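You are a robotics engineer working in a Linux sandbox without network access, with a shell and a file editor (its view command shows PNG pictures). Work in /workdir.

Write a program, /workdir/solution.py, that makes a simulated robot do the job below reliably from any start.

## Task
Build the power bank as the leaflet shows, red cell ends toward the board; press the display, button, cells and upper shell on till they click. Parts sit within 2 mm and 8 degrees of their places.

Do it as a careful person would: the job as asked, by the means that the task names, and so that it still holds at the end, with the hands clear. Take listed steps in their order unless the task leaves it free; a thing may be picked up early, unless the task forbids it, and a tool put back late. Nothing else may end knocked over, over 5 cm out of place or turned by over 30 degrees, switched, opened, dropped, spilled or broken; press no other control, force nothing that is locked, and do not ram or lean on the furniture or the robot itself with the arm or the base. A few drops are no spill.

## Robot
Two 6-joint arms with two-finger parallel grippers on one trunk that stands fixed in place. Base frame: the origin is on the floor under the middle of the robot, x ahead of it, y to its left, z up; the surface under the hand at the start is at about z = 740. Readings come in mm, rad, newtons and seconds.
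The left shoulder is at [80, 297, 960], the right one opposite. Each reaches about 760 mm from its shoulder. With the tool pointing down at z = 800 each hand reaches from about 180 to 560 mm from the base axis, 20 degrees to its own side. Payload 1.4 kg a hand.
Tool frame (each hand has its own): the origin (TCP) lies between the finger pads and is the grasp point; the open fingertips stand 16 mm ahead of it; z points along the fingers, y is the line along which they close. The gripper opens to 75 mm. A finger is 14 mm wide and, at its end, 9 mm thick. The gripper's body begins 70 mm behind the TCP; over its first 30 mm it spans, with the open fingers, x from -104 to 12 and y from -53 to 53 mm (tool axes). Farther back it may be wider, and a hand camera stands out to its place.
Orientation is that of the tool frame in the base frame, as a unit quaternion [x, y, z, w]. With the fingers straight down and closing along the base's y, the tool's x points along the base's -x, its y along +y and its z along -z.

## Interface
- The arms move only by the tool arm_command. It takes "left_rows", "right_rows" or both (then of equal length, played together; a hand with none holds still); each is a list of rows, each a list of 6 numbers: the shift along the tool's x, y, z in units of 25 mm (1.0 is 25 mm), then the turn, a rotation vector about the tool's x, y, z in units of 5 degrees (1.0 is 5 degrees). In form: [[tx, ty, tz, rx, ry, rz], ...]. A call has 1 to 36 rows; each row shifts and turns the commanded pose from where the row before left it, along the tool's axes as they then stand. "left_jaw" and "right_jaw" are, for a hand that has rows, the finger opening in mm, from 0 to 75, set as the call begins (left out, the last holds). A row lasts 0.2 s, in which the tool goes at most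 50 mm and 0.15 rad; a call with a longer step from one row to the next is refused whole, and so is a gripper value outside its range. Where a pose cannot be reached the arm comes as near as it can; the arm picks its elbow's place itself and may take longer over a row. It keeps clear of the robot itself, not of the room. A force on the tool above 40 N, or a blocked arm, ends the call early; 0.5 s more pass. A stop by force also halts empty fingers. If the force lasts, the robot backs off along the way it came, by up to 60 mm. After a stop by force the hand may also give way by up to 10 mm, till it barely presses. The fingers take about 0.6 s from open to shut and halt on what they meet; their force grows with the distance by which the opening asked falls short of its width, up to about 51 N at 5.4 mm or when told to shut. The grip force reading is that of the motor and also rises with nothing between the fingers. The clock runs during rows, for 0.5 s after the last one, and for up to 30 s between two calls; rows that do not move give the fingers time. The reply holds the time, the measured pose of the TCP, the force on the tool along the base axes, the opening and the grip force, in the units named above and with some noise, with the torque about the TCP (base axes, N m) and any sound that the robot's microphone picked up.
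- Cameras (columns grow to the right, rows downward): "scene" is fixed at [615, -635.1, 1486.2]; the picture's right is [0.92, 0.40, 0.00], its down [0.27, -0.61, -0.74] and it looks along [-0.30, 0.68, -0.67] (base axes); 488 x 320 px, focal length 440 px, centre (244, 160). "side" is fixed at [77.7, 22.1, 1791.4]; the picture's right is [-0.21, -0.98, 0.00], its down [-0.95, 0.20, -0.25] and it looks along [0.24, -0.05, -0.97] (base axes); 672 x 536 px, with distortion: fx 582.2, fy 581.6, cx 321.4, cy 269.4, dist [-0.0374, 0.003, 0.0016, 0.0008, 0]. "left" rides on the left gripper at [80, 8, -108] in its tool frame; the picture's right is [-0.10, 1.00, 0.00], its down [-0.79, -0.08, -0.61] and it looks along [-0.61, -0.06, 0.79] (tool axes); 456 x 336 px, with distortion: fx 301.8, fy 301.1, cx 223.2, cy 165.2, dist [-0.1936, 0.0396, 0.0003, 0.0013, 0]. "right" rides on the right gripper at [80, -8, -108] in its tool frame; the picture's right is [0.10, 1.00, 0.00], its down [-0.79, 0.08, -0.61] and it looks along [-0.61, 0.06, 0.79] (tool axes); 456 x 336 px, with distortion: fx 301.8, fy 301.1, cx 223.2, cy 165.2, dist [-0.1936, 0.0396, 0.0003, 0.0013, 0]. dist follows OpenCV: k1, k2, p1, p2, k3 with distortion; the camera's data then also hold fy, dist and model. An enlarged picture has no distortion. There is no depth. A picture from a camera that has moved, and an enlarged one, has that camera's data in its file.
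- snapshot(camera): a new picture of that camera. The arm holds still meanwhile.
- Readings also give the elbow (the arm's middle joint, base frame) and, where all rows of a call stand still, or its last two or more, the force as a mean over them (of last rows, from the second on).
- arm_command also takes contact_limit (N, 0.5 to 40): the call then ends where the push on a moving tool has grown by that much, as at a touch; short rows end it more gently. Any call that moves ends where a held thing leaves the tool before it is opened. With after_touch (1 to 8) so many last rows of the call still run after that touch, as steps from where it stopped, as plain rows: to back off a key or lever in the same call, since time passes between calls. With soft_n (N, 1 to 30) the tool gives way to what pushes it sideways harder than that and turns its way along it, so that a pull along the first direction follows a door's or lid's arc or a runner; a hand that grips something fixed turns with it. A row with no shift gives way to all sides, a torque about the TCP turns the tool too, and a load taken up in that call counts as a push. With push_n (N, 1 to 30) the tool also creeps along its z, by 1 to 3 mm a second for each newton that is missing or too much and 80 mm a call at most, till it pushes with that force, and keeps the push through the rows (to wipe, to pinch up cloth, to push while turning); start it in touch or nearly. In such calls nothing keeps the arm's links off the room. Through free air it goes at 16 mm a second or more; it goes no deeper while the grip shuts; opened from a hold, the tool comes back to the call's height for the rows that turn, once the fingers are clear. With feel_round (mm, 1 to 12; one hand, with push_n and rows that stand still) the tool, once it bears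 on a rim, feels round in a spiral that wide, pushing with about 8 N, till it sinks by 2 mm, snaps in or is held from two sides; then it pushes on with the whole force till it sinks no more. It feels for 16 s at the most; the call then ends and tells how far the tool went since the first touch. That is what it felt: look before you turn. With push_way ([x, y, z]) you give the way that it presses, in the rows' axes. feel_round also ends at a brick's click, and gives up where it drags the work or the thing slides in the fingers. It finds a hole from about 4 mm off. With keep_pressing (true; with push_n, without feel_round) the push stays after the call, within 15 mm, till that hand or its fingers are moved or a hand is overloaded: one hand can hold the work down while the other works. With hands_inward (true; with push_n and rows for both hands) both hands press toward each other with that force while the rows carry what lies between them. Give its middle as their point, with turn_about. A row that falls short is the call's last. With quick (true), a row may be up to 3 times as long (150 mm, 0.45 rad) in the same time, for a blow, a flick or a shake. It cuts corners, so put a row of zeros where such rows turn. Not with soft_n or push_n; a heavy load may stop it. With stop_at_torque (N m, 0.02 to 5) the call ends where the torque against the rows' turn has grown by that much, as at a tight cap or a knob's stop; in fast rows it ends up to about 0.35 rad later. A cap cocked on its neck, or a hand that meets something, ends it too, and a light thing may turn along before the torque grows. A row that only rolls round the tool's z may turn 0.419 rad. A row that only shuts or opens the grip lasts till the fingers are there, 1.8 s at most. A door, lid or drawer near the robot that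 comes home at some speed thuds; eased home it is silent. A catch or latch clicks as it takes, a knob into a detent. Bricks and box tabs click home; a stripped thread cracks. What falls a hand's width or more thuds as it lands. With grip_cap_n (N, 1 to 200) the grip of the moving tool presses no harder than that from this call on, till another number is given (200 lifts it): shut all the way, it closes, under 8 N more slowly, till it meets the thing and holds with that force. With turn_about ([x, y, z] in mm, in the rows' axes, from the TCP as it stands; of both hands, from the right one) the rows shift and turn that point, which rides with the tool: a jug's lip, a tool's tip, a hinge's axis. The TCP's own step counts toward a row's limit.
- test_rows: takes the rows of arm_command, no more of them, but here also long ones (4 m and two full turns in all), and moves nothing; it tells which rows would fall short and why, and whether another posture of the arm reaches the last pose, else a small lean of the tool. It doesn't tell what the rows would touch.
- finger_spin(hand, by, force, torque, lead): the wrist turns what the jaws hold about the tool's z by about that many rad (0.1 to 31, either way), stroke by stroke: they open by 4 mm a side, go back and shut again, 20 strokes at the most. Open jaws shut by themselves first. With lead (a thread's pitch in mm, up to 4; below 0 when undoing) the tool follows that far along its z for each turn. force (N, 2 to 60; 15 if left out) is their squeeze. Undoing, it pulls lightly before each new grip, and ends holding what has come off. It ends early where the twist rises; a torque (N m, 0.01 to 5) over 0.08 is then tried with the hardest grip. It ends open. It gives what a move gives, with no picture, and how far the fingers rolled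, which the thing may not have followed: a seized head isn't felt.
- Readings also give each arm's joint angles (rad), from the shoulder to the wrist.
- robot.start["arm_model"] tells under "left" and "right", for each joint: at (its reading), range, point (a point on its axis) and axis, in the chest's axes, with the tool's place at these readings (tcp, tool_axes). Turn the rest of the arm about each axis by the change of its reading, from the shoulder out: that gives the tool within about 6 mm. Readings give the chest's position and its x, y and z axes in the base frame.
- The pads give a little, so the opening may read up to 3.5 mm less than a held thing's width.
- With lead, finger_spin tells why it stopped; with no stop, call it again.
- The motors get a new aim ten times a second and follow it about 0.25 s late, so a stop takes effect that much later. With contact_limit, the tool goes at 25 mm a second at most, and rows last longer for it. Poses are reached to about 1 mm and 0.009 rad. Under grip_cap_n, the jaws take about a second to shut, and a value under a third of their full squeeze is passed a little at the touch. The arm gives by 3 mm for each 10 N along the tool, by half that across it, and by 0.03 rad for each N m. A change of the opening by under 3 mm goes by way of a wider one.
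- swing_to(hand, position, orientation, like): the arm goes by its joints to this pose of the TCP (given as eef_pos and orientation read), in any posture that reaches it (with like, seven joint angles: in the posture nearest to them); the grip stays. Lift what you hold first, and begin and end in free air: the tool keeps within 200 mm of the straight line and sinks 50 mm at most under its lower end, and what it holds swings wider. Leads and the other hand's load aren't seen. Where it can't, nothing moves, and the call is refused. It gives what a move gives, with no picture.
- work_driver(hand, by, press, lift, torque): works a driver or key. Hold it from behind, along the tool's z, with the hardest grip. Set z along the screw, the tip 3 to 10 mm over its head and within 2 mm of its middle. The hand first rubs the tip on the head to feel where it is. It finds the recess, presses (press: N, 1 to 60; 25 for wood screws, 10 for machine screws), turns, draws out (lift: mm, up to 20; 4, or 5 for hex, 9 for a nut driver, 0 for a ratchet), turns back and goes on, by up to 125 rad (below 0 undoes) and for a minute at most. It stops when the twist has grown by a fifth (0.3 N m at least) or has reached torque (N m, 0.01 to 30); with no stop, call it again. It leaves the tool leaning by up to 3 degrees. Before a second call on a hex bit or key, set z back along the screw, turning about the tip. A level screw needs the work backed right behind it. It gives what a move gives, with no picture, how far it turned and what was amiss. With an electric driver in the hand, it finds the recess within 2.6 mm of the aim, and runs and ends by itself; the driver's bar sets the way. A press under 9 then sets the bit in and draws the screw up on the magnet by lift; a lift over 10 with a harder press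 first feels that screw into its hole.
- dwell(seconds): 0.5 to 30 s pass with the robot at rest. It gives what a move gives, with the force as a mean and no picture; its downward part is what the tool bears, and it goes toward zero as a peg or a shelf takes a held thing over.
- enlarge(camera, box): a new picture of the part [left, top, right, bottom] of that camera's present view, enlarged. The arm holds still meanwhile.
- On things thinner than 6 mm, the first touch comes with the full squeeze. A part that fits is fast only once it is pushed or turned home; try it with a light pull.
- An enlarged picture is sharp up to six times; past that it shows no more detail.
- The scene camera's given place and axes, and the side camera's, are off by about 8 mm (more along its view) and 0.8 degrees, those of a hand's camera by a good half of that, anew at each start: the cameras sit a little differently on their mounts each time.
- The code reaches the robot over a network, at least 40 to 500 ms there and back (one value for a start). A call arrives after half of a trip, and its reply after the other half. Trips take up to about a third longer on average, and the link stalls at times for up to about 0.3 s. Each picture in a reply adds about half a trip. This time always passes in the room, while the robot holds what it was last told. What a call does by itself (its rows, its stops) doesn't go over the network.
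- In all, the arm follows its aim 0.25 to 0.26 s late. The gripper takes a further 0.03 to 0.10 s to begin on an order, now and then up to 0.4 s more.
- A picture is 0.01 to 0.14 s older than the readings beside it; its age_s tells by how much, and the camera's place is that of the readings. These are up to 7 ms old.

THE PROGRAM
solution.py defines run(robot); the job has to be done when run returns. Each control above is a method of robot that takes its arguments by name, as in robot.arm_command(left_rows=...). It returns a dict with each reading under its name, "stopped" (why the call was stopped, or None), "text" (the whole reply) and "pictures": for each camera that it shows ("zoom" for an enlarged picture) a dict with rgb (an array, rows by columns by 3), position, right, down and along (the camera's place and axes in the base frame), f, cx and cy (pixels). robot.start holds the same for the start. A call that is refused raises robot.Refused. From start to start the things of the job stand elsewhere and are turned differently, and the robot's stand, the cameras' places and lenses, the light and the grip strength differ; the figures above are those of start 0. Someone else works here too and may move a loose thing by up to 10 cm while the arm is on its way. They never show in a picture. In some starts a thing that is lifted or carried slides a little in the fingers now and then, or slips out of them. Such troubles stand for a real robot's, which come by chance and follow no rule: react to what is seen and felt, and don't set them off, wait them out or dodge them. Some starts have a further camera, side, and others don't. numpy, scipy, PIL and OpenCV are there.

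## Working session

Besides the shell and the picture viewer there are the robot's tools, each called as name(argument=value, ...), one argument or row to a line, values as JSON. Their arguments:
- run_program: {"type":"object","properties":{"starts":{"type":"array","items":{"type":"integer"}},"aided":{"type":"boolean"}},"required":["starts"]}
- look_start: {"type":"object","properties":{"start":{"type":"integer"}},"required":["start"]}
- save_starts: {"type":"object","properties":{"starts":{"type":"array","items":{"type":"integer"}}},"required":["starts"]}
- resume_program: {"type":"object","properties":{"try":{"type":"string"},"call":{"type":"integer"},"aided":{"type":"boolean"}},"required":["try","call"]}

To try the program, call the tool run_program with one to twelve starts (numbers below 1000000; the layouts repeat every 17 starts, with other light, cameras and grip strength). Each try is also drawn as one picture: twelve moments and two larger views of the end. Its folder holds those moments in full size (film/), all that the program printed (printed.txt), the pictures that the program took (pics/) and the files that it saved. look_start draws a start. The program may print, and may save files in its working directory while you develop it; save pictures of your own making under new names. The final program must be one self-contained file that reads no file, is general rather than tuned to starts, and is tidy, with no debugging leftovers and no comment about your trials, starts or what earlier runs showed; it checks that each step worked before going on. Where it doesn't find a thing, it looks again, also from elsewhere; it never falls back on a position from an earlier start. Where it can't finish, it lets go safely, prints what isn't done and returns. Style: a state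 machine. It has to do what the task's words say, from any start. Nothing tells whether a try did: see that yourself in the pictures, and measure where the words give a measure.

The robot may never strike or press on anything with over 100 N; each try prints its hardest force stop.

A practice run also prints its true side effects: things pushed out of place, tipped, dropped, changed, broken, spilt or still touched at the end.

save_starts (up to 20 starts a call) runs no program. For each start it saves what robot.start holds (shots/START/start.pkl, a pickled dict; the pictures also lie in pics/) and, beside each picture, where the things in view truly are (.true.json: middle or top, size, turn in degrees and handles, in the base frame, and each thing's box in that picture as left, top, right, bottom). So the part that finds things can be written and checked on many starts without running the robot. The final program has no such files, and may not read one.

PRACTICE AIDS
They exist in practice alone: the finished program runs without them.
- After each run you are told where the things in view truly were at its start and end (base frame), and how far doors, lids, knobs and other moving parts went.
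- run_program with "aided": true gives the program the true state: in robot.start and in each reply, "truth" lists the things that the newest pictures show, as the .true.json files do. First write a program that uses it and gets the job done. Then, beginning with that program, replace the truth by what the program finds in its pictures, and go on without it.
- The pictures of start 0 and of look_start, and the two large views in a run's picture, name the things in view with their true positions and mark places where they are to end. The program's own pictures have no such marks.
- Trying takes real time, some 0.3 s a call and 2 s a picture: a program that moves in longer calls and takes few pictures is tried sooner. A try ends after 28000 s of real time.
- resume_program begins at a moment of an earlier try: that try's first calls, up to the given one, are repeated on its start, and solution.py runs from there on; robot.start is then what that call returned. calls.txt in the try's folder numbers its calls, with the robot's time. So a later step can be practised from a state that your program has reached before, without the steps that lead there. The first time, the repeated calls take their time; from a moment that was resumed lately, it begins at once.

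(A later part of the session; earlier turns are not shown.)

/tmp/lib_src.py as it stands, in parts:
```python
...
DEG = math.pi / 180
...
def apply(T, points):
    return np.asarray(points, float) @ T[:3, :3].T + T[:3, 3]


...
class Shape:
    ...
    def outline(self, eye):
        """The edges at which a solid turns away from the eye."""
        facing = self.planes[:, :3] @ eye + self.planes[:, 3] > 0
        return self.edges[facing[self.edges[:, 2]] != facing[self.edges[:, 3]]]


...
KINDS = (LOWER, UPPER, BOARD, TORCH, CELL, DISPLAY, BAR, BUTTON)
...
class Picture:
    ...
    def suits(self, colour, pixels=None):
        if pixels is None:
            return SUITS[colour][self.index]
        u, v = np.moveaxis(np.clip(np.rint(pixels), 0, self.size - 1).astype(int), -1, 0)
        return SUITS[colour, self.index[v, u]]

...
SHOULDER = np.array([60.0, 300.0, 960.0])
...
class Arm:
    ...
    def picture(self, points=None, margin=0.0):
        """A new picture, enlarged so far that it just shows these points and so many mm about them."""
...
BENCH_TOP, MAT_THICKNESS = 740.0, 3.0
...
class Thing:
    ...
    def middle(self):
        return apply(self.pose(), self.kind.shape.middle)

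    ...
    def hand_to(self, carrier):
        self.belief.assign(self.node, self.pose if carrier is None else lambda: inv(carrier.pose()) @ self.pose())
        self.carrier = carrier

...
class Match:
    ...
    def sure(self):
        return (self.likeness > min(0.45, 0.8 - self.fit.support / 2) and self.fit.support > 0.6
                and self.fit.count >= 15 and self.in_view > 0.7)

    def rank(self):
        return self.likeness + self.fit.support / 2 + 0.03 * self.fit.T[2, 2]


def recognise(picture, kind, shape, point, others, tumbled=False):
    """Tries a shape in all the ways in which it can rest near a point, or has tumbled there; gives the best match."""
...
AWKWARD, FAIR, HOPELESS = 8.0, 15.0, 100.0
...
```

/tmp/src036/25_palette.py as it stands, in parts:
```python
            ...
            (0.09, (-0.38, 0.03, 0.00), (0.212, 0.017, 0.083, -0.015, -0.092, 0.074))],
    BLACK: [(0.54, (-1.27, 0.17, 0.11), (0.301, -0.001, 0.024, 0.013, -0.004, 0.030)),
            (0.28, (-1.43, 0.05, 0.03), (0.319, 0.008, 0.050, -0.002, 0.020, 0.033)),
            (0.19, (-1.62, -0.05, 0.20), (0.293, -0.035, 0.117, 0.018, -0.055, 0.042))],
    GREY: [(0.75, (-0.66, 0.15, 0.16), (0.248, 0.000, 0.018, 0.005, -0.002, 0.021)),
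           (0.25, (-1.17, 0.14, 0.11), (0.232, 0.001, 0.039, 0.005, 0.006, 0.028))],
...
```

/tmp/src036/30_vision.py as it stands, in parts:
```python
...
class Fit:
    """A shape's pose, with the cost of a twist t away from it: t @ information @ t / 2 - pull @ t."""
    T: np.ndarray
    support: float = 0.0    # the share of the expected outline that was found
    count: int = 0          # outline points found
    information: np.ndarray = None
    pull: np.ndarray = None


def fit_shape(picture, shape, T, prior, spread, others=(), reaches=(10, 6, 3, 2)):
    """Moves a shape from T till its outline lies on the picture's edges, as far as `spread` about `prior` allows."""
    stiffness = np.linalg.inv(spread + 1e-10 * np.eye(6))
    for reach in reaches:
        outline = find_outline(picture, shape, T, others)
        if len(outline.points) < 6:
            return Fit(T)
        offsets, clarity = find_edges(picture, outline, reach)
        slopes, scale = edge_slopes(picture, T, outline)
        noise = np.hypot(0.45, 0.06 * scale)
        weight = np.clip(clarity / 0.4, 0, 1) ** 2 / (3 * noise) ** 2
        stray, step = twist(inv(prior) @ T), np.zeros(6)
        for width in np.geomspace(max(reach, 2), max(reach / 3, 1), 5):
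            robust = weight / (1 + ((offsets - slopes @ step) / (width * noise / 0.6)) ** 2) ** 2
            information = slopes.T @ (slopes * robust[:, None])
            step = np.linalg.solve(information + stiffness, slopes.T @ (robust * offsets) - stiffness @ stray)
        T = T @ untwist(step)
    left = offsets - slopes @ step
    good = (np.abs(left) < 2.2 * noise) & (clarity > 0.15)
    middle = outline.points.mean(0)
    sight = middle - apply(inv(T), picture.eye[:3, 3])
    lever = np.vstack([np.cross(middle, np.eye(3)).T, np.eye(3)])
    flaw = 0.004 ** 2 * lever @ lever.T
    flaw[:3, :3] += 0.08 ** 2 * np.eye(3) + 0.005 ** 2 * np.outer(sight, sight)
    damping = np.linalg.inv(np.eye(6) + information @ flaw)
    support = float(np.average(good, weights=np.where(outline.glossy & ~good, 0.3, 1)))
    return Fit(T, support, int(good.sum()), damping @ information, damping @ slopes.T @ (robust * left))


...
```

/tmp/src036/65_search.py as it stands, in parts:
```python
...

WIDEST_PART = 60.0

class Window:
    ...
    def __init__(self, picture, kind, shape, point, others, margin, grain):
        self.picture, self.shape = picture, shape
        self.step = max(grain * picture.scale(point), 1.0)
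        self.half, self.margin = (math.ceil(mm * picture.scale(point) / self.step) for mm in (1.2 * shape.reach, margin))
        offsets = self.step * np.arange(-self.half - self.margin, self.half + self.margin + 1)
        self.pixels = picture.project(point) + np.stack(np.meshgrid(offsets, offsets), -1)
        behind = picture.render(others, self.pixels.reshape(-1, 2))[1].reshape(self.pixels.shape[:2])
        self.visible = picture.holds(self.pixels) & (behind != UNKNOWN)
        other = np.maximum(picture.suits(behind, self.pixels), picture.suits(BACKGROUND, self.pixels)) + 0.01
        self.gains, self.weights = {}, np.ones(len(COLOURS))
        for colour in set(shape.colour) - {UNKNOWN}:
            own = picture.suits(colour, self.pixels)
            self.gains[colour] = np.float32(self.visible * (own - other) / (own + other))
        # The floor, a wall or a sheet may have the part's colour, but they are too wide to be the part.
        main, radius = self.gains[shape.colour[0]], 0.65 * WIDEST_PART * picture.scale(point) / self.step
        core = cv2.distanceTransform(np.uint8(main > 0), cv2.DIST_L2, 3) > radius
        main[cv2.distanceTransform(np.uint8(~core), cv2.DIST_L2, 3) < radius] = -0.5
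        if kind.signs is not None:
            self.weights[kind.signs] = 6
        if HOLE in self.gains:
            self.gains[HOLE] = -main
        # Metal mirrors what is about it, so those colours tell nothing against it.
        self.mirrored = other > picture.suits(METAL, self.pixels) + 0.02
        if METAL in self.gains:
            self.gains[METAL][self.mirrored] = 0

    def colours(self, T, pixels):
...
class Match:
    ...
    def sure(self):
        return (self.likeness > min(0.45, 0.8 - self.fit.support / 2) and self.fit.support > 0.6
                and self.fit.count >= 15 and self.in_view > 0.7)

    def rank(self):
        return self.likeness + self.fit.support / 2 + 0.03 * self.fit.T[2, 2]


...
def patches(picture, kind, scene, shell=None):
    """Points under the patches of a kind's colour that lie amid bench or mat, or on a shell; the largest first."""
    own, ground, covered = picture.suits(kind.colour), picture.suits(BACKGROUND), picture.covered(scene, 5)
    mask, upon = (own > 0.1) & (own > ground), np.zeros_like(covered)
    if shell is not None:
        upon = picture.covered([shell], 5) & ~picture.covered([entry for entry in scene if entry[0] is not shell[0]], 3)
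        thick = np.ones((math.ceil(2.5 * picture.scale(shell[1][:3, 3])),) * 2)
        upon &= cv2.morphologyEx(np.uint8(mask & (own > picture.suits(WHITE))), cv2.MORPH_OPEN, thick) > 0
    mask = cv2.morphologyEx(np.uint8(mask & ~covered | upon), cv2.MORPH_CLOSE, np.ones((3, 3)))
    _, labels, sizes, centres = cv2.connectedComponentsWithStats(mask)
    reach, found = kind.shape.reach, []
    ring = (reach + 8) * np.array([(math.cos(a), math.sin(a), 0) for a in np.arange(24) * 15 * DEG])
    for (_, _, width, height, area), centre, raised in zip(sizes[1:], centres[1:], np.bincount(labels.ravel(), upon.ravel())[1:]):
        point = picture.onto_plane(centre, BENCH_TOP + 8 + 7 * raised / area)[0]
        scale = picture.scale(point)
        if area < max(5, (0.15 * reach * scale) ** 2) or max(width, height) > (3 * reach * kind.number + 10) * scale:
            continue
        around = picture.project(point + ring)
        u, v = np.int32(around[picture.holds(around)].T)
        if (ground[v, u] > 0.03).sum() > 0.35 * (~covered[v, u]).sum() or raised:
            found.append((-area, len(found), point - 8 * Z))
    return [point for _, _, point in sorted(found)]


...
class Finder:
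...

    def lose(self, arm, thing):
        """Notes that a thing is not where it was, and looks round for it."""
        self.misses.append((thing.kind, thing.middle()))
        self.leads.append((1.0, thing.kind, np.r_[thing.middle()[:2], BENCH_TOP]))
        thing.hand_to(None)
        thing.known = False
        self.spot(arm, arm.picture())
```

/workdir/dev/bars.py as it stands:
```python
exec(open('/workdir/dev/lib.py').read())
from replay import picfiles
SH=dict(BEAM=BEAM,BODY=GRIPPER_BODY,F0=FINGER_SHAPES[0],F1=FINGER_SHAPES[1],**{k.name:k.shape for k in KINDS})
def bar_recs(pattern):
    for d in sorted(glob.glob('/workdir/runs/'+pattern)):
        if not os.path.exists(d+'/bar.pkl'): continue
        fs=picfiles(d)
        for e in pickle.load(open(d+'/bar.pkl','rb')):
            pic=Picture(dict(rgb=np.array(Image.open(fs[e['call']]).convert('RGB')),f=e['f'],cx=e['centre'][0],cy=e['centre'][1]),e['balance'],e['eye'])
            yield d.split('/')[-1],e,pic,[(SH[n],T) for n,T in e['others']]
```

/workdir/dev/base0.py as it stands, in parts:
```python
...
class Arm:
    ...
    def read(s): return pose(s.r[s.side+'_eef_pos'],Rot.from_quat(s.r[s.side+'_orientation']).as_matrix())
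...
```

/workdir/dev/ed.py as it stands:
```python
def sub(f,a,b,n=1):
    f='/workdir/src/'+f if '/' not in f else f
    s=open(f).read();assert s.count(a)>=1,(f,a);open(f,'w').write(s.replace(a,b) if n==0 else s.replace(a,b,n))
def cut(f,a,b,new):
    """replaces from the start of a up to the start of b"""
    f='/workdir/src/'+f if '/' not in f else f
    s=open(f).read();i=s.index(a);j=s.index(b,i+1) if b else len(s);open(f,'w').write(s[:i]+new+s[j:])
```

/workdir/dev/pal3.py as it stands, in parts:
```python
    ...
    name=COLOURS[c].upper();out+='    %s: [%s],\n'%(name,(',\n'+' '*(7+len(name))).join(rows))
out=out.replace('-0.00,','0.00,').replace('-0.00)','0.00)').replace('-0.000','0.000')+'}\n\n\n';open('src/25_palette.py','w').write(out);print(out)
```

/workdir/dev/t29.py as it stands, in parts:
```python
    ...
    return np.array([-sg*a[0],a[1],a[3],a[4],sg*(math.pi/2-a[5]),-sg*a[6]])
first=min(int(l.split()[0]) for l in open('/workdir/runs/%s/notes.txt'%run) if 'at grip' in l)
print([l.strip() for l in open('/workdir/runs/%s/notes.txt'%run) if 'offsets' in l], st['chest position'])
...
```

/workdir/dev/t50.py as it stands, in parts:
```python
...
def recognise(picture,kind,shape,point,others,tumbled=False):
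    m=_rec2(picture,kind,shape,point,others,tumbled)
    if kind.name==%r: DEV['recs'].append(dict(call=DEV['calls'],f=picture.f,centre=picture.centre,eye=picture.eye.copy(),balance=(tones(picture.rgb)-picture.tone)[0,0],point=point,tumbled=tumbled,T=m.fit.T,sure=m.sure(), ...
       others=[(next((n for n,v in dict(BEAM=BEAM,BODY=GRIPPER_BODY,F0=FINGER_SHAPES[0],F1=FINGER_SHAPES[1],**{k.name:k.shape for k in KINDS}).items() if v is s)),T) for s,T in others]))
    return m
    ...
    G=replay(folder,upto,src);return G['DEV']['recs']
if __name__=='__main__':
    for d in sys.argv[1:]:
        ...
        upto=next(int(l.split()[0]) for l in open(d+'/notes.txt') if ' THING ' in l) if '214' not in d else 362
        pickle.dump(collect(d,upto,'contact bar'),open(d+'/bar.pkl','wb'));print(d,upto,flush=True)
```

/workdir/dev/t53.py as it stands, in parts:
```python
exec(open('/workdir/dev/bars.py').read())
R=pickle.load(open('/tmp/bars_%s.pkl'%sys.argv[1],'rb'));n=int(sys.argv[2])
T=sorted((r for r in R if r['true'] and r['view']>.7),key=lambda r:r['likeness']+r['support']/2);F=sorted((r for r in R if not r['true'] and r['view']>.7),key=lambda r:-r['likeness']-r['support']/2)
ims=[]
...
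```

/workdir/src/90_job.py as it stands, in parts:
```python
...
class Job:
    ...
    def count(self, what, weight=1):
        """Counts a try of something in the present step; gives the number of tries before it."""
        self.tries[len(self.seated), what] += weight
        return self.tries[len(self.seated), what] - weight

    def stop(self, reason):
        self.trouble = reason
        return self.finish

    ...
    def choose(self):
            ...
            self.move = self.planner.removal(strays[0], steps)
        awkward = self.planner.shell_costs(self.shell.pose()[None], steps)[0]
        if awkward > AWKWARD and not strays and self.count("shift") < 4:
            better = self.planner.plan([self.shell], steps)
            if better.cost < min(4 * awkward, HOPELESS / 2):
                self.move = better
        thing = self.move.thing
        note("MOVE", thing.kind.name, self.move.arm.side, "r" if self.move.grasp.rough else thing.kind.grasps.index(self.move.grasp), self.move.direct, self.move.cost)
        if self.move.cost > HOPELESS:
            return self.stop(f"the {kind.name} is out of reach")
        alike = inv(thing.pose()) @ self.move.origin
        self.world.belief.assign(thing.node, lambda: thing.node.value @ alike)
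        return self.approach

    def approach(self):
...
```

View /workdir/tmp/a.png

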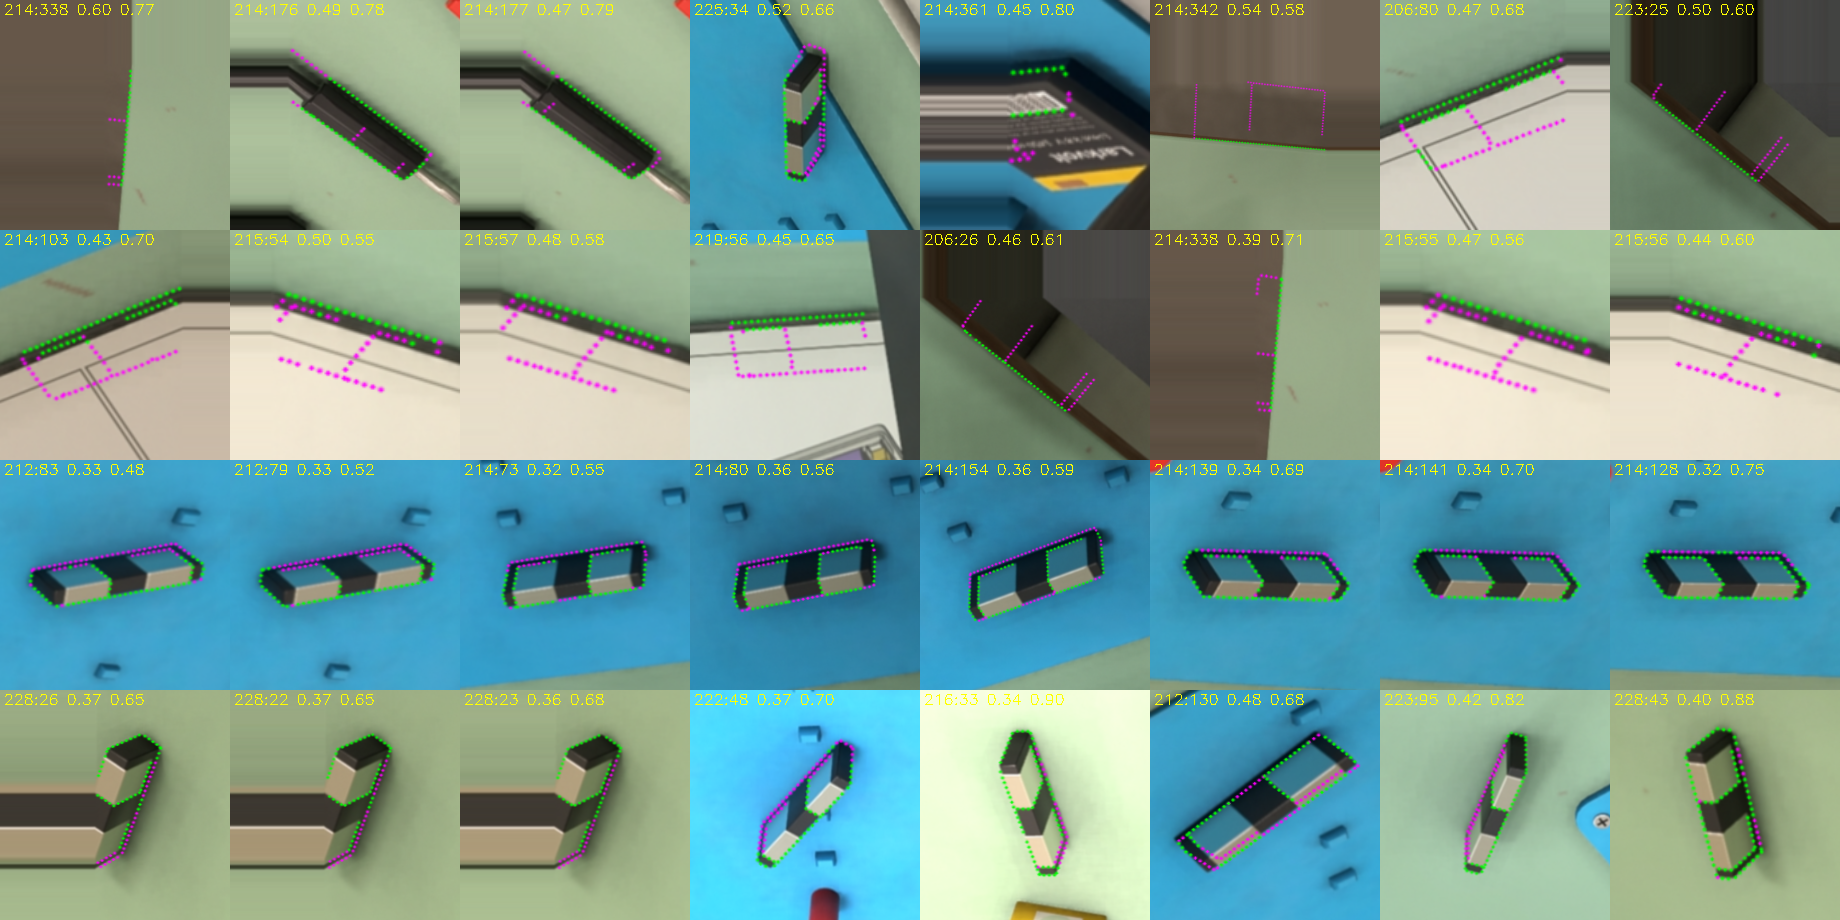

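```bash
cd /workdir; rm -f tmp/*; sed -i "s/if kind.name==%r: DEV\['recs'\].append(dict(call/if %r: DEV['recs'].append(dict(kind=kind.name,call/" dev/t50.py; L=$(ls runs | grep -E "^03[67]_"); time (echo "$L" | OMP_NUM_THREADS=1 OPENBLAS_NUM_THREADS=1 xargs -P2 -n1 python3 dev/t50.py > /tmp/collect.log 2>&1); grep -c runs /tmp/collect.log; grep -c CRASH /tmp/collect.log
```

```text
24
0
real	5m27.463s
user	9m43.469s
sys	0m16.746s
```

```bash
cd /workdir; cat > dev/t52.py <<'E'
"""re-rates all collected matches with the present source: t52.py tag [kinds]"""
exec(open('/workdir/dev/bars.py').read())
from multiprocessing import Pool
KN={k.name:k for k in KINDS};WANT=sys.argv[2:]
def one(pat):
    true={}
    for l in open('/workdir/runs/%s/notes.txt'%pat):
        if ' THING ' in l and '[' in l: true.setdefault(l[l.index('THING')+6:l.index('[')-1],[]).append(json.loads(l[l.index('['):l.index(']')+1]))
    if '214' in pat:true['contact bar']=[[548,108,748]]
    out=[]
    for d,e,pic,others in bar_recs(pat,WANT):
        K=KN[e['kind']];m=recognise(pic,K,K.shape,e['point'],others,e['tumbled'])
        near=lambda T:np.linalg.norm(apply(T,K.shape.middle)[:2]-np.array(true[K.name])[:,:2],axis=1).min()<34
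        out.append(dict(d=d,kind=K.name,call=e['call'],true=near(m.fit.T),was=near(e['T']),old=(e['sure'],e['likeness'],e['support']),sure=m.sure(),likeness=m.likeness,support=m.fit.support,weakest=getattr(m.fit,'weakest',0),count=m.fit.count,view=m.in_view,T=m.fit.T,tumbled=e['tumbled'],rank=m.rank()))
    return out
if __name__=='__main__':
    pats=[p.split('/')[-2] for p in sorted(glob.glob('/workdir/runs/*/bar.pkl'))]
    R=[r for o in Pool(2).map(one,pats,1) for r in o];pickle.dump(R,open('/tmp/bars_%s.pkl'%sys.argv[1],'wb'))
    f=lambda r:'%s:%d %s %.2f/%.2f w%.2f n%d v%.2f (%.2f/%.2f)'%(r['d'][-3:],r['call'],'S' if r['sure'] else '-',r['likeness'],r['support'],r['weakest'],r['count'],r['view'],*r['old'][1:]) if r else ''
    for name in sorted({r['kind'] for r in R}):
        S=[r for r in R if r['kind']==name and r['view']>.7]
        T=sorted((r for r in S if r['true']),key=lambda r:r['rank']);F=sorted((r for r in S if not r['true']),key=lambda r:-r['rank'])
        print(name,'true',len(T),'sure',sum(r['sure'] for r in T),'was',sum(r['old'][0] for r in T),'false',len(F),'sure',sum(r['sure'] for r in F),'was',sum(r['old'][0] for r in F),'weakest of sure',np.sort([r['weakest'] for r in T if r['old'][0]])[:5])
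        print('\n'.join('   %-55s | %s'%(f(a),f(b)) for a,b in list(itertools.zip_longest(T,F))[:12 if WANT else 3]))
E
python3 - <<'E'
exec(open('/workdir/dev/ed.py').read())
sub('/workdir/dev/bars.py','def bar_recs(pattern):','def bar_recs(pattern,want=None):')
sub('/workdir/dev/bars.py',"            pic=Picture","            if want and not any(w in e['kind'] for w in want): continue\n            pic=Picture")
sub('25_palette.py','''    BLACK: [(0.54, (-1.27, 0.17, 0.11), (0.301, -0.001, 0.024, 0.013, -0.004, 0.030)),
            (0.28, (-1.43, 0.05, 0.03), (0.319, 0.008, 0.050, -0.002, 0.020, 0.033)),
            (0.19, (-1.62, -0.05, 0.20), (0.293, -0.035, 0.117, 0.018, -0.055, 0.042))],
''','''    BLACK: [(0.50, (-1.27, 0.17, 0.11), (0.301, -0.001, 0.024, 0.013, -0.004, 0.030)),
            (0.25, (-1.43, 0.05, 0.03), (0.319, 0.008, 0.050, -0.002, 0.020, 0.033)),
            (0.15, (-1.62, -0.05, 0.20), (0.293, -0.035, 0.117, 0.018, -0.055, 0.042)),
            (0.10, (-1.45, -0.60, 0.39), (0.190, -0.030, 0.170, 0.008, -0.025, 0.025))],
''')
sub('30_vision.py','''    count: int = 0          # outline points found
''','''    weakest: float = 0.0    # that share, of the edges in the direction in which it is least
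    count: int = 0          # outline points found
''')
sub('30_vision.py','''    support = float(np.average(good, weights=np.where(outline.glossy & ~good, 0.3, 1)))
    return Fit(T, support, int(good.sum()),''','''    weights = np.where(outline.glossy & ~good, 0.3, 1)
    facing = weights[:, None] * (outline.normals @ DIRECTIONS) ** 2
    weakest = (good @ facing / (facing.sum(0) + 0.5)).min()
    return Fit(T, float(np.average(good, weights=weights)), float(weakest), int(good.sum()),
              ''')
sub('30_vision.py','''def fit_shape(''','''DIRECTIONS = np.array([np.cos(np.arange(36) * 5 * DEG), np.sin(np.arange(36) * 5 * DEG)])


def fit_shape(''')
E
grep -n "Fit(" src/*.py; time OMP_NUM_THREADS=1 OPENBLAS_NUM_THREADS=1 python3 dev/t52.py a
```

```text
src/30_vision.py:205:            return Fit(T)
src/30_vision.py:227:    return Fit(T, float(np.average(good, weights=weights)), float(weakest), int(good.sum()),
src/65_search.py:120:    return max(matches, default=Match(Fit(SAME), -1, 0), key=Match.rank)
board true 26 sure 26 was 26 false 75 sure 2 was 1 weakest of sure [0.75 0.76 0.77 0.79 0.81]
   206:39 S 0.62/0.85 w0.75 n71 v1.00 (0.62/0.86)          | 214:16 S 0.80/0.94 w0.92 n147 v1.00 (0.80/0.93)
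   223:41 S 0.63/0.83 w0.77 n58 v0.88 (0.63/0.83)          | 225:14 S 0.57/0.61 w0.50 n69 v1.00 (0.57/0.60)
   208:10 S 0.65/0.88 w0.84 n103 v1.00 (0.65/0.88)         | 217:40 - 0.44/0.31 w0.07 n21 v0.88 (0.44/0.31)
button true 26 sure 25 was 25 false 18 sure 0 was 0 weakest of sure [0.53 0.6  0.65 0.91 0.93]
   212:122 - 0.90/0.59 w0.45 n13 v1.00 (0.90/0.59)         | 225:37 - 0.77/0.60 w0.45 n12 v0.88 (0.77/0.60)
   225:38 S 0.81/0.79 w0.65 n23 v1.00 (0.81/0.79)          | 225:36 - 0.75/0.62 w0.55 n13 v0.90 (0.75/0.62)
   212:26 S 0.90/0.83 w0.53 n19 v1.00 (0.90/0.83)          | 208:23 - 0.70/0.56 w0.46 n10 v0.81 (0.70/0.56)
cell true 100 sure 99 was 99 false 27 sure 3 was 3 weakest of sure [0.5  0.51 0.56 0.57 0.61]
   225:25 - 0.74/0.55 w0.47 n54 v1.00 (0.74/0.55)          | 209:56 S 0.85/0.88 w0.76 n70 v0.90 (0.85/0.88)
   209:79 S 0.70/0.88 w0.76 n62 v1.00 (0.70/0.88)          | 209:55 S 0.85/0.86 w0.72 n70 v0.90 (0.85/0.86)
   213:13 S 0.79/0.71 w0.64 n65 v1.00 (0.79/0.69)          | 209:28 S 0.57/0.64 w0.21 n55 v0.90 (0.57/0.64)
contact bar true 36 sure 32 was 23 false 266 sure 5 was 4 weakest of sure [0.06 0.7  0.74 0.75 0.75]
   228:22 - 0.36/0.65 w0.59 n48 v0.84 (0.37/0.65)          | 225:34 S 0.53/0.70 w0.58 n47 v1.00 (0.52/0.66)
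   228:26 - 0.36/0.65 w0.58 n48 v0.84 (0.37/0.65)          | 214:177 S 0.49/0.82 w0.41 n51 v0.82 (0.47/0.79)
   228:23 - 0.35/0.68 w0.62 n50 v0.84 (0.36/0.68)          | 214:176 S 0.49/0.78 w0.41 n51 v0.84 (0.49/0.78)
display true 27 sure 26 was 26 false 2 sure 1 was 1 weakest of sure [0.65 0.65 0.68 0.69 0.72]
   215:22 - 0.42/0.64 w0.43 n28 v1.00 (0.42/0.64)          | 209:33 S 0.64/0.82 w0.71 n28 v1.00 (0.57/0.81)
   222:23 S 0.37/0.95 w0.89 n39 v1.00 (0.37/0.95)          | 225:30 - 0.27/0.55 w0.40 n22 v1.00 (0.27/0.55)
   204:68 S 0.62/0.74 w0.68 n47 v1.00 (0.51/0.71)          | 
lower shell true 43 sure 38 was 37 false 46 sure 1 was 1 weakest of sure [0.4  0.41 0.43 0.45 0.5 ]
   225:8 - 0.70/0.51 w0.31 n42 v0.93 (0.60/0.48)           | 213:8 S 0.95/0.94 w0.90 n154 v1.00 (0.95/0.92)
   225:9 - 0.73/0.58 w0.26 n48 v0.93 (0.71/0.55)           | 220:10 - 0.60/0.51 w0.00 n18 v0.84 (0.60/0.51)
   208:8 S 0.82/0.62 w0.45 n56 v0.91 (0.81/0.71)           | 204:11 - 0.62/0.41 w0.00 n13 v0.83 (0.77/0.00)
torch true 35 sure 35 was 35 false 9 sure 4 was 4 weakest of sure [0.55 0.64 0.69 0.7  0.73]
   214:189 S 0.47/0.77 w0.73 n82 v1.00 (0.47/0.75)         | 214:288 S 0.95/0.97 w0.90 n102 v1.00 (0.95/0.97)
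   204:22 S 0.64/0.62 w0.55 n48 v1.00 (0.64/0.60)          | 214:292 S 0.95/0.91 w0.88 n83 v1.00 (0.95/0.91)
   214:241 S 0.58/0.75 w0.70 n131 v1.00 (0.58/0.75)        | 214:279 S 0.82/0.97 w0.95 n188 v1.00 (0.82/0.97)
upper shell true 24 sure 24 was 24 false 4 sure 2 was 2 weakest of sure [0.48 0.59 0.72 0.72 0.72]
   214:48 S 0.78/0.83 w0.48 n84 v0.99 (0.78/0.83)          | 216:52 S 0.87/0.74 w0.61 n23 v0.75 (0.87/0.74)
   216:125 S 0.97/0.73 w0.59 n60 v1.00 (0.97/0.73)         | 216:51 S 0.83/0.79 w0.64 n23 v0.73 (0.83/0.79)
   218:10 S 0.98/0.80 w0.76 n67 v0.98 (0.98/0.80)          | 211:12 - 0.21/0.46 w0.00 n38 v0.77 (0.20/0.46)
real	3m32.640s
user	6m36.365s
sys	0m0.771s
```

```bash
cd /workdir; python3 - <<'E'
exec(open('/workdir/dev/ed.py').read())
sub('65_search.py','''        # Metal mirrors what is about it, so those colours tell nothing against it.
        self.mirrored = other > picture.suits(METAL, self.pixels) + 0.02
        if METAL in self.gains:
            self.gains[METAL][self.mirrored] = 0
''','''        # Metal mirrors what is about it, so those colours tell nothing against it; but it is never black.
        metal = picture.suits(METAL, self.pixels)
        self.mirrored = other > metal / 3 + 0.02
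        if METAL in self.gains:
            self.gains[METAL][self.mirrored] = 0
            self.gains[METAL][self.visible & (picture.suits(BLACK, self.pixels) > 3 * metal + other)] = -1
''')
sub('65_search.py','''                and self.fit.count >= 15 and self.in_view > 0.7)''','''                and self.fit.weakest > 0.3 and self.fit.count >= 15 and self.in_view > 0.7)''')
E
time OMP_NUM_THREADS=1 OPENBLAS_NUM_THREADS=1 python3 dev/t52.py b bar
```

```text
contact bar true 36 sure 32 was 23 false 261 sure 2 was 4 weakest of sure [0.09 0.73 0.74 0.74 0.74]
   228:26 - 0.40/0.65 w0.58 n48 v0.84 (0.37/0.65)          | 225:34 S 0.53/0.70 w0.58 n47 v1.00 (0.52/0.66)
   228:22 - 0.40/0.65 w0.59 n48 v0.84 (0.37/0.65)          | 206:80 S 0.44/0.72 w0.40 n45 v0.92 (0.47/0.68)
   228:23 - 0.39/0.68 w0.62 n50 v0.84 (0.36/0.68)          | 214:342 - 0.53/0.58 w0.00 n47 v0.96 (0.54/0.58)
   213:21 - 0.47/0.83 w0.09 n34 v0.92 (0.55/0.72)          | 223:25 - 0.50/0.60 w0.01 n31 v0.72 (0.50/0.60)
   216:33 S 0.38/0.90 w0.87 n70 v1.00 (0.34/0.90)          | 219:56 - 0.44/0.65 w0.00 n34 v0.94 (0.45/0.65)
   223:95 S 0.44/0.82 w0.76 n56 v1.00 (0.42/0.82)          | 215:54 - 0.48/0.56 w0.01 n19 v0.87 (0.50/0.55)
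   228:43 S 0.42/0.88 w0.81 n75 v1.00 (0.40/0.88)          | 215:57 - 0.48/0.55 w0.13 n20 v0.89 (0.48/0.58)
   216:38 S 0.43/0.92 w0.90 n75 v1.00 (0.38/0.91)          | 214:338 - 0.39/0.70 w0.08 n28 v0.94 (0.39/0.71)
   206:83 S 0.50/0.83 w0.77 n56 v1.00 (0.48/0.85)          | 215:55 - 0.46/0.54 w0.21 n20 v0.89 (0.47/0.56)
   210:27 S 0.53/0.80 w0.74 n39 v1.00 (0.50/0.79)          | 215:56 - 0.43/0.60 w0.21 n20 v0.84 (0.44/0.60)
   222:48 S 0.50/0.92 w0.89 n67 v1.00 (0.37/0.70)          | 215:31 - 0.42/0.57 w0.09 n18 v0.89 (0.43/0.57)
   212:79 S 0.56/0.85 w0.78 n87 v1.00 (0.33/0.52)          | 218:89 - 0.37/0.68 w0.19 n41 v0.95 (0.38/0.65)
real	1m13.032s
user	2m16.286s
sys	0m0.595s
```

```bash
cd /workdir; python3 - <<'E'
exec(open('/workdir/dev/ed.py').read())
sub('65_search.py','self.fit.weakest > 0.3 and','self.fit.weakest > 0.42 and')
sub('65_search.py','return self.likeness + self.fit.support / 2 + 0.03','return self.likeness + (self.fit.support + self.fit.weakest) / 4 + 0.03')
sub('65_search.py','''        if area < max(5, (0.15 * reach * scale) ** 2) or max(width, height) > (3 * reach * kind.number + 10) * scale:
''','''        if (area < max(5, (0.15 * reach * scale) ** 2) or max(width, height) > (3 * reach * kind.number + 10) * scale
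                or np.linalg.norm(np.abs(point[:2]) - SHOULDER[:2]) > FARTHEST_PART):
''')
sub('65_search.py','WIDEST_PART = 60.0','WIDEST_PART, FARTHEST_PART = 60.0, 900.0')
sub('65_search.py','''    def lose(self, arm, thing):
        """Notes that a thing is not where it was, and looks round for it."""
        self.misses.append((thing.kind, thing.middle()))
        self.leads.append((1.0, thing.kind, np.r_[thing.middle()[:2], BENCH_TOP]))
        thing.hand_to(None)
        thing.known = False
        self.spot''','''    def forget(self, thing):
        self.misses.append((thing.kind, thing.middle()))
        thing.hand_to(None)
        thing.known = False

    def lose(self, arm, thing):
        """Notes that a thing is not where it was, and looks round for it."""
        self.leads.append((1.0, thing.kind, np.r_[thing.middle()[:2], BENCH_TOP]))
        self.forget(thing)
        self.spot''')
sub('90_job.py','''        if self.move.cost > HOPELESS:
            return self.stop(f"the {kind.name} is out of reach")
''','''        if self.move.cost > HOPELESS:
            if self.count("hopeless") >= 4:
                return self.stop(f"the {kind.name} is out of reach")
            self.finder.forget(thing)
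            return self.survey
''')
E
time OMP_NUM_THREADS=1 OPENBLAS_NUM_THREADS=1 python3 dev/t52.py c
```

```text
board true 26 sure 26 was 26 false 71 sure 2 was 1 weakest of sure [0.67 0.75 0.77 0.79 0.81]
   206:39 S 0.63/0.85 w0.75 n71 v1.00 (0.62/0.86)          | 214:16 S 0.81/0.94 w0.92 n147 v1.00 (0.80/0.93)
   223:41 S 0.64/0.83 w0.77 n58 v0.88 (0.63/0.83)          | 225:14 S 0.57/0.61 w0.50 n69 v1.00 (0.57/0.60)
   215:65 S 0.70/0.75 w0.67 n73 v1.00 (0.69/0.83)          | 217:40 - 0.44/0.31 w0.07 n21 v0.88 (0.44/0.31)
button true 26 sure 25 was 25 false 18 sure 0 was 0 weakest of sure [0.53 0.6  0.65 0.91 0.93]
   212:122 - 0.90/0.59 w0.45 n13 v1.00 (0.90/0.59)         | 225:36 - 0.75/0.62 w0.55 n13 v0.90 (0.75/0.62)
   225:38 S 0.81/0.79 w0.65 n23 v1.00 (0.81/0.79)          | 225:37 - 0.77/0.60 w0.45 n12 v0.88 (0.77/0.60)
   212:26 S 0.90/0.83 w0.53 n19 v1.00 (0.90/0.83)          | 208:23 - 0.70/0.56 w0.46 n10 v0.81 (0.70/0.56)
cell true 100 sure 99 was 99 false 27 sure 2 was 3 weakest of sure [0.5  0.51 0.56 0.57 0.61]
   225:25 - 0.74/0.55 w0.47 n54 v1.00 (0.74/0.55)          | 209:56 S 0.86/0.88 w0.76 n70 v0.90 (0.85/0.88)
   213:13 S 0.80/0.71 w0.64 n65 v1.00 (0.79/0.69)          | 209:55 S 0.86/0.86 w0.72 n70 v0.90 (0.85/0.86)
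   209:79 S 0.72/0.88 w0.76 n62 v1.00 (0.70/0.88)          | 209:28 - 0.58/0.64 w0.21 n55 v0.90 (0.57/0.64)
contact bar true 36 sure 32 was 23 false 261 sure 1 was 4 weakest of sure [0.09 0.73 0.74 0.74 0.74]
   213:21 - 0.47/0.83 w0.09 n34 v0.92 (0.55/0.72)          | 225:34 S 0.53/0.70 w0.58 n47 v1.00 (0.52/0.66)
   228:26 - 0.40/0.65 w0.58 n48 v0.84 (0.37/0.65)          | 206:80 - 0.44/0.72 w0.40 n45 v0.92 (0.47/0.68)
   228:22 - 0.40/0.65 w0.59 n48 v0.84 (0.37/0.65)          | 215:54 - 0.45/0.62 w0.33 n21 v0.87 (0.50/0.55)
display true 27 sure 26 was 26 false 2 sure 1 was 1 weakest of sure [0.65 0.65 0.68 0.69 0.72]
   215:22 - 0.42/0.64 w0.43 n28 v1.00 (0.42/0.64)          | 209:33 S 0.64/0.82 w0.71 n28 v1.00 (0.57/0.81)
   222:23 S 0.37/0.95 w0.89 n39 v1.00 (0.37/0.95)          | 225:30 - 0.27/0.55 w0.40 n22 v1.00 (0.27/0.55)
   203:22 S 0.60/0.79 w0.65 n31 v1.00 (0.59/0.76)          | 
lower shell true 42 sure 36 was 37 false 46 sure 1 was 1 weakest of sure [0.4  0.41 0.43 0.45 0.5 ]
   225:8 - 0.70/0.51 w0.31 n42 v0.93 (0.60/0.48)           | 213:8 S 0.95/0.94 w0.90 n154 v1.00 (0.95/0.92)
   225:9 - 0.73/0.58 w0.26 n48 v0.93 (0.71/0.55)           | 204:63 - 0.76/0.09 w0.05 n2 v0.70 (0.69/0.26)
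   208:8 S 0.82/0.62 w0.45 n56 v0.91 (0.81/0.71)           | 204:14 - 0.78/0.00 w0.00 n0 v0.80 (0.78/0.00)
torch true 35 sure 35 was 35 false 9 sure 4 was 4 weakest of sure [0.55 0.64 0.69 0.7  0.73]
   214:189 S 0.47/0.77 w0.73 n82 v1.00 (0.47/0.75)         | 214:288 S 0.95/0.97 w0.90 n102 v1.00 (0.95/0.97)
   204:22 S 0.64/0.62 w0.55 n48 v1.00 (0.64/0.60)          | 214:292 S 0.95/0.91 w0.88 n83 v1.00 (0.95/0.91)
   214:241 S 0.58/0.75 w0.70 n131 v1.00 (0.58/0.75)        | 214:279 S 0.82/0.97 w0.95 n188 v1.00 (0.82/0.97)
upper shell true 24 sure 24 was 24 false 4 sure 2 was 2 weakest of sure [0.48 0.59 0.72 0.72 0.72]
   214:48 S 0.78/0.83 w0.48 n84 v0.99 (0.78/0.83)          | 216:52 S 0.87/0.74 w0.61 n23 v0.75 (0.87/0.74)
   216:125 S 0.97/0.73 w0.59 n60 v1.00 (0.97/0.73)         | 216:51 S 0.83/0.79 w0.64 n23 v0.73 (0.83/0.79)
   218:10 S 0.98/0.80 w0.76 n67 v0.98 (0.98/0.80)          | 211:12 - 0.21/0.46 w0.00 n38 v0.77 (0.20/0.46)
real	3m35.473s
user	6m43.279s
sys	0m0.776s
```

```bash
cd /workdir; awk '$1>=178 && $1<=292' runs/037_start214/notes.txt | cut -c1-150
```

```text
184   see lower shell 0.96 279 [-0.7 -4.2 7.4 | -0.7 0.1 -0.0]
184   rec lower shell True 0.93 0.96 283 1.00 [338.3, 1.5, 752.1] [-0.0, -0.0, -1.0]
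184 MOVE torch left 0 True 2.00
189   see torch 0.73 67 [11.5 0.9 2.9 | 0.2 -1.6 0.5]
189   rec torch True 0.47 0.75 80 1.00 [412.2, 169.4, 752.4] [-0.0, -0.0, -1.0]
189 MOVE torch left 0 True 2.00
193   see torch 0.81 74 [-0.2 0.5 0.5 | -0.0 0.2 -0.1]
193   rec torch True 0.58 0.80 74 1.00 [412.3, 168.5, 750.6] [-0.0, -0.0, -1.0]
195   see torch 0.75 76 [0.1 0.1 1.5 | -0.1 0.1 -0.3]
195 align 0 2.38 [0.9 -2.1 2.2 | 0.3 0.3 -0.4]
197   see torch 0.88 91 [-0.1 -0.9 0.4 | -0.0 0.2 -0.3]
197 align 1 1.37 [-0.8 1.1 0.7 | 0.0 -0.1 0.1]
199 at grip [-0.6 2.4 -0.8 | -0.0 -0.1 -0.2]
200 width 0.30
203 MOVE torch left 0 True 5.00
208   see torch 0.84 76 [-0.1 0.7 1.1 | -0.5 0.1 0.0]
208   rec torch True 0.62 0.85 77 1.00 [412.2, 168.6, 750.9] [-0.0, -0.0, -1.0]
210   see torch 0.77 78 [1.0 -0.6 2.2 | 0.1 0.2 -0.3]
210 align 0 1.13 [0.2 -1.2 -0.2 | -0.2 -0.1 -0.0]
213 at grip [0.8 -1.8 -0.7 | -0.2 -0.2 -0.1]
214 width 0.00
217 MOVE torch left 1 False 6.00
222   see torch 0.98 107 [-8.3 -11.0 -0.8 | 0.1 0.8 0.1]
222   rec torch True 0.94 0.99 107 1.00 [404.5, 159.8, 751.2] [-0.0, -0.0, -1.0]
222 MOVE torch left 1 False 6.00
226   see torch 0.97 92 [-0.7 -0.6 -0.4 | -0.0 -0.1 -0.3]
226   rec torch True 0.93 0.99 96 1.00 [404.3, 160.0, 750.3] [-0.0, -0.0, -1.0]
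228   see torch 0.88 102 [-0.3 -0.9 0.2 | 0.2 -0.0 -0.3]
228 align 0 1.65 [-1.6 0.5 -3.8 | -0.3 0.2 -0.0]
230   see torch 0.88 94 [0.3 -0.7 -0.0 | 0.1 -0.1 -0.2]
230 align 1 0.90 [-0.3 0.8 0.5 | -0.1 -0.1 -0.2]
232 at grip [-1.1 0.1 -0.3 | -0.1 -0.0 -0.3]
233 width 0.00
236 MOVE torch left 6 False 6.00
241   see torch 0.75 131 [-2.6 5.9 1.0 | 0.5 -0.2 -0.0]
241   rec torch True 0.58 0.75 131 1.00 [402.7, 164.8, 751.3] [-0.0, -0.0, -1.0]
243   see torch 0.82 161 [0.9 1.1 1.3 | -0.0 -0.3 0.0]
243 align 0 2.23 [-1.1 -1.9 -1.2 | 0.2 0.4 -0.1]
245   see torch 0.85 175 [-0.1 -0.2 -0.2 | -0.0 -0.1 0.0]
245 align 1 0.99 [-0.4 0.9 0.7 | -0.2 0.2 -0.0]
247 at grip [1.1 0.5 0.5 | -0.2 0.4 0.0]
248 width 0.00
251 MOVE torch left 104 False 6.96
256   see torch 0.94 166 [-1.6 0.5 -5.8 | 0.4 1.0 0.9]
256   rec torch True 0.52 0.94 167 1.00 [403.0, 165.6, 747.3] [-0.0, -0.0, -1.0]
258   see torch 0.79 154 [-0.6 1.5 -0.6 | -0.4 -0.7 -0.3]
258 align 0 1.26 [0.2 -1.0 -1.2 | -0.7 0.7 -0.2]
261 at grip [0.9 -1.1 1.8 | -0.6 0.7 -0.3]
262 width 26.90
264   see torch 0.83 160 [0.6 3.1 -1.6 | -1.8 0.4 -2.4]
264 in hand [-1.9, -2.5, 0.8] [1.6, -0.2, 0.1] 
269   see torch 0.82 170 [-0.7 0.2 0.4 | 0.1 -0.1 0.0]
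269 in hand [-1.5, -2.6, 0.7] [1.5, -0.3, 0.1] 
279   see torch 0.97 188 [0.9 -2.2 2.0 | 0.2 0.1 0.2]
279   rec torch True 0.82 0.97 188 1.00 [290.1, -76.4, 748.7] [-0.0, -0.0, -1.0]
279 set aside True [0.3 0.4 0.1 | 0.0 0.0 0.3]
279 MOVE torch right 1 True 2.00
288   see torch 0.98 102 [14.0 -11.4 0.8 | -0.5 -0.6 -0.2]
288   rec torch True 0.95 0.97 102 1.00 [272.8, -73.1, 749.1] [-0.0, -0.0, -1.0]
288 MOVE torch right 1 True 2.00
292   see torch 0.91 83 [-0.4 -0.2 0.9 | -0.1 0.3 0.4]
292   rec torch True 0.95 0.91 83 1.00 [272.6, -72.9, 749.7] [-0.0, -0.0, -1.0]
```

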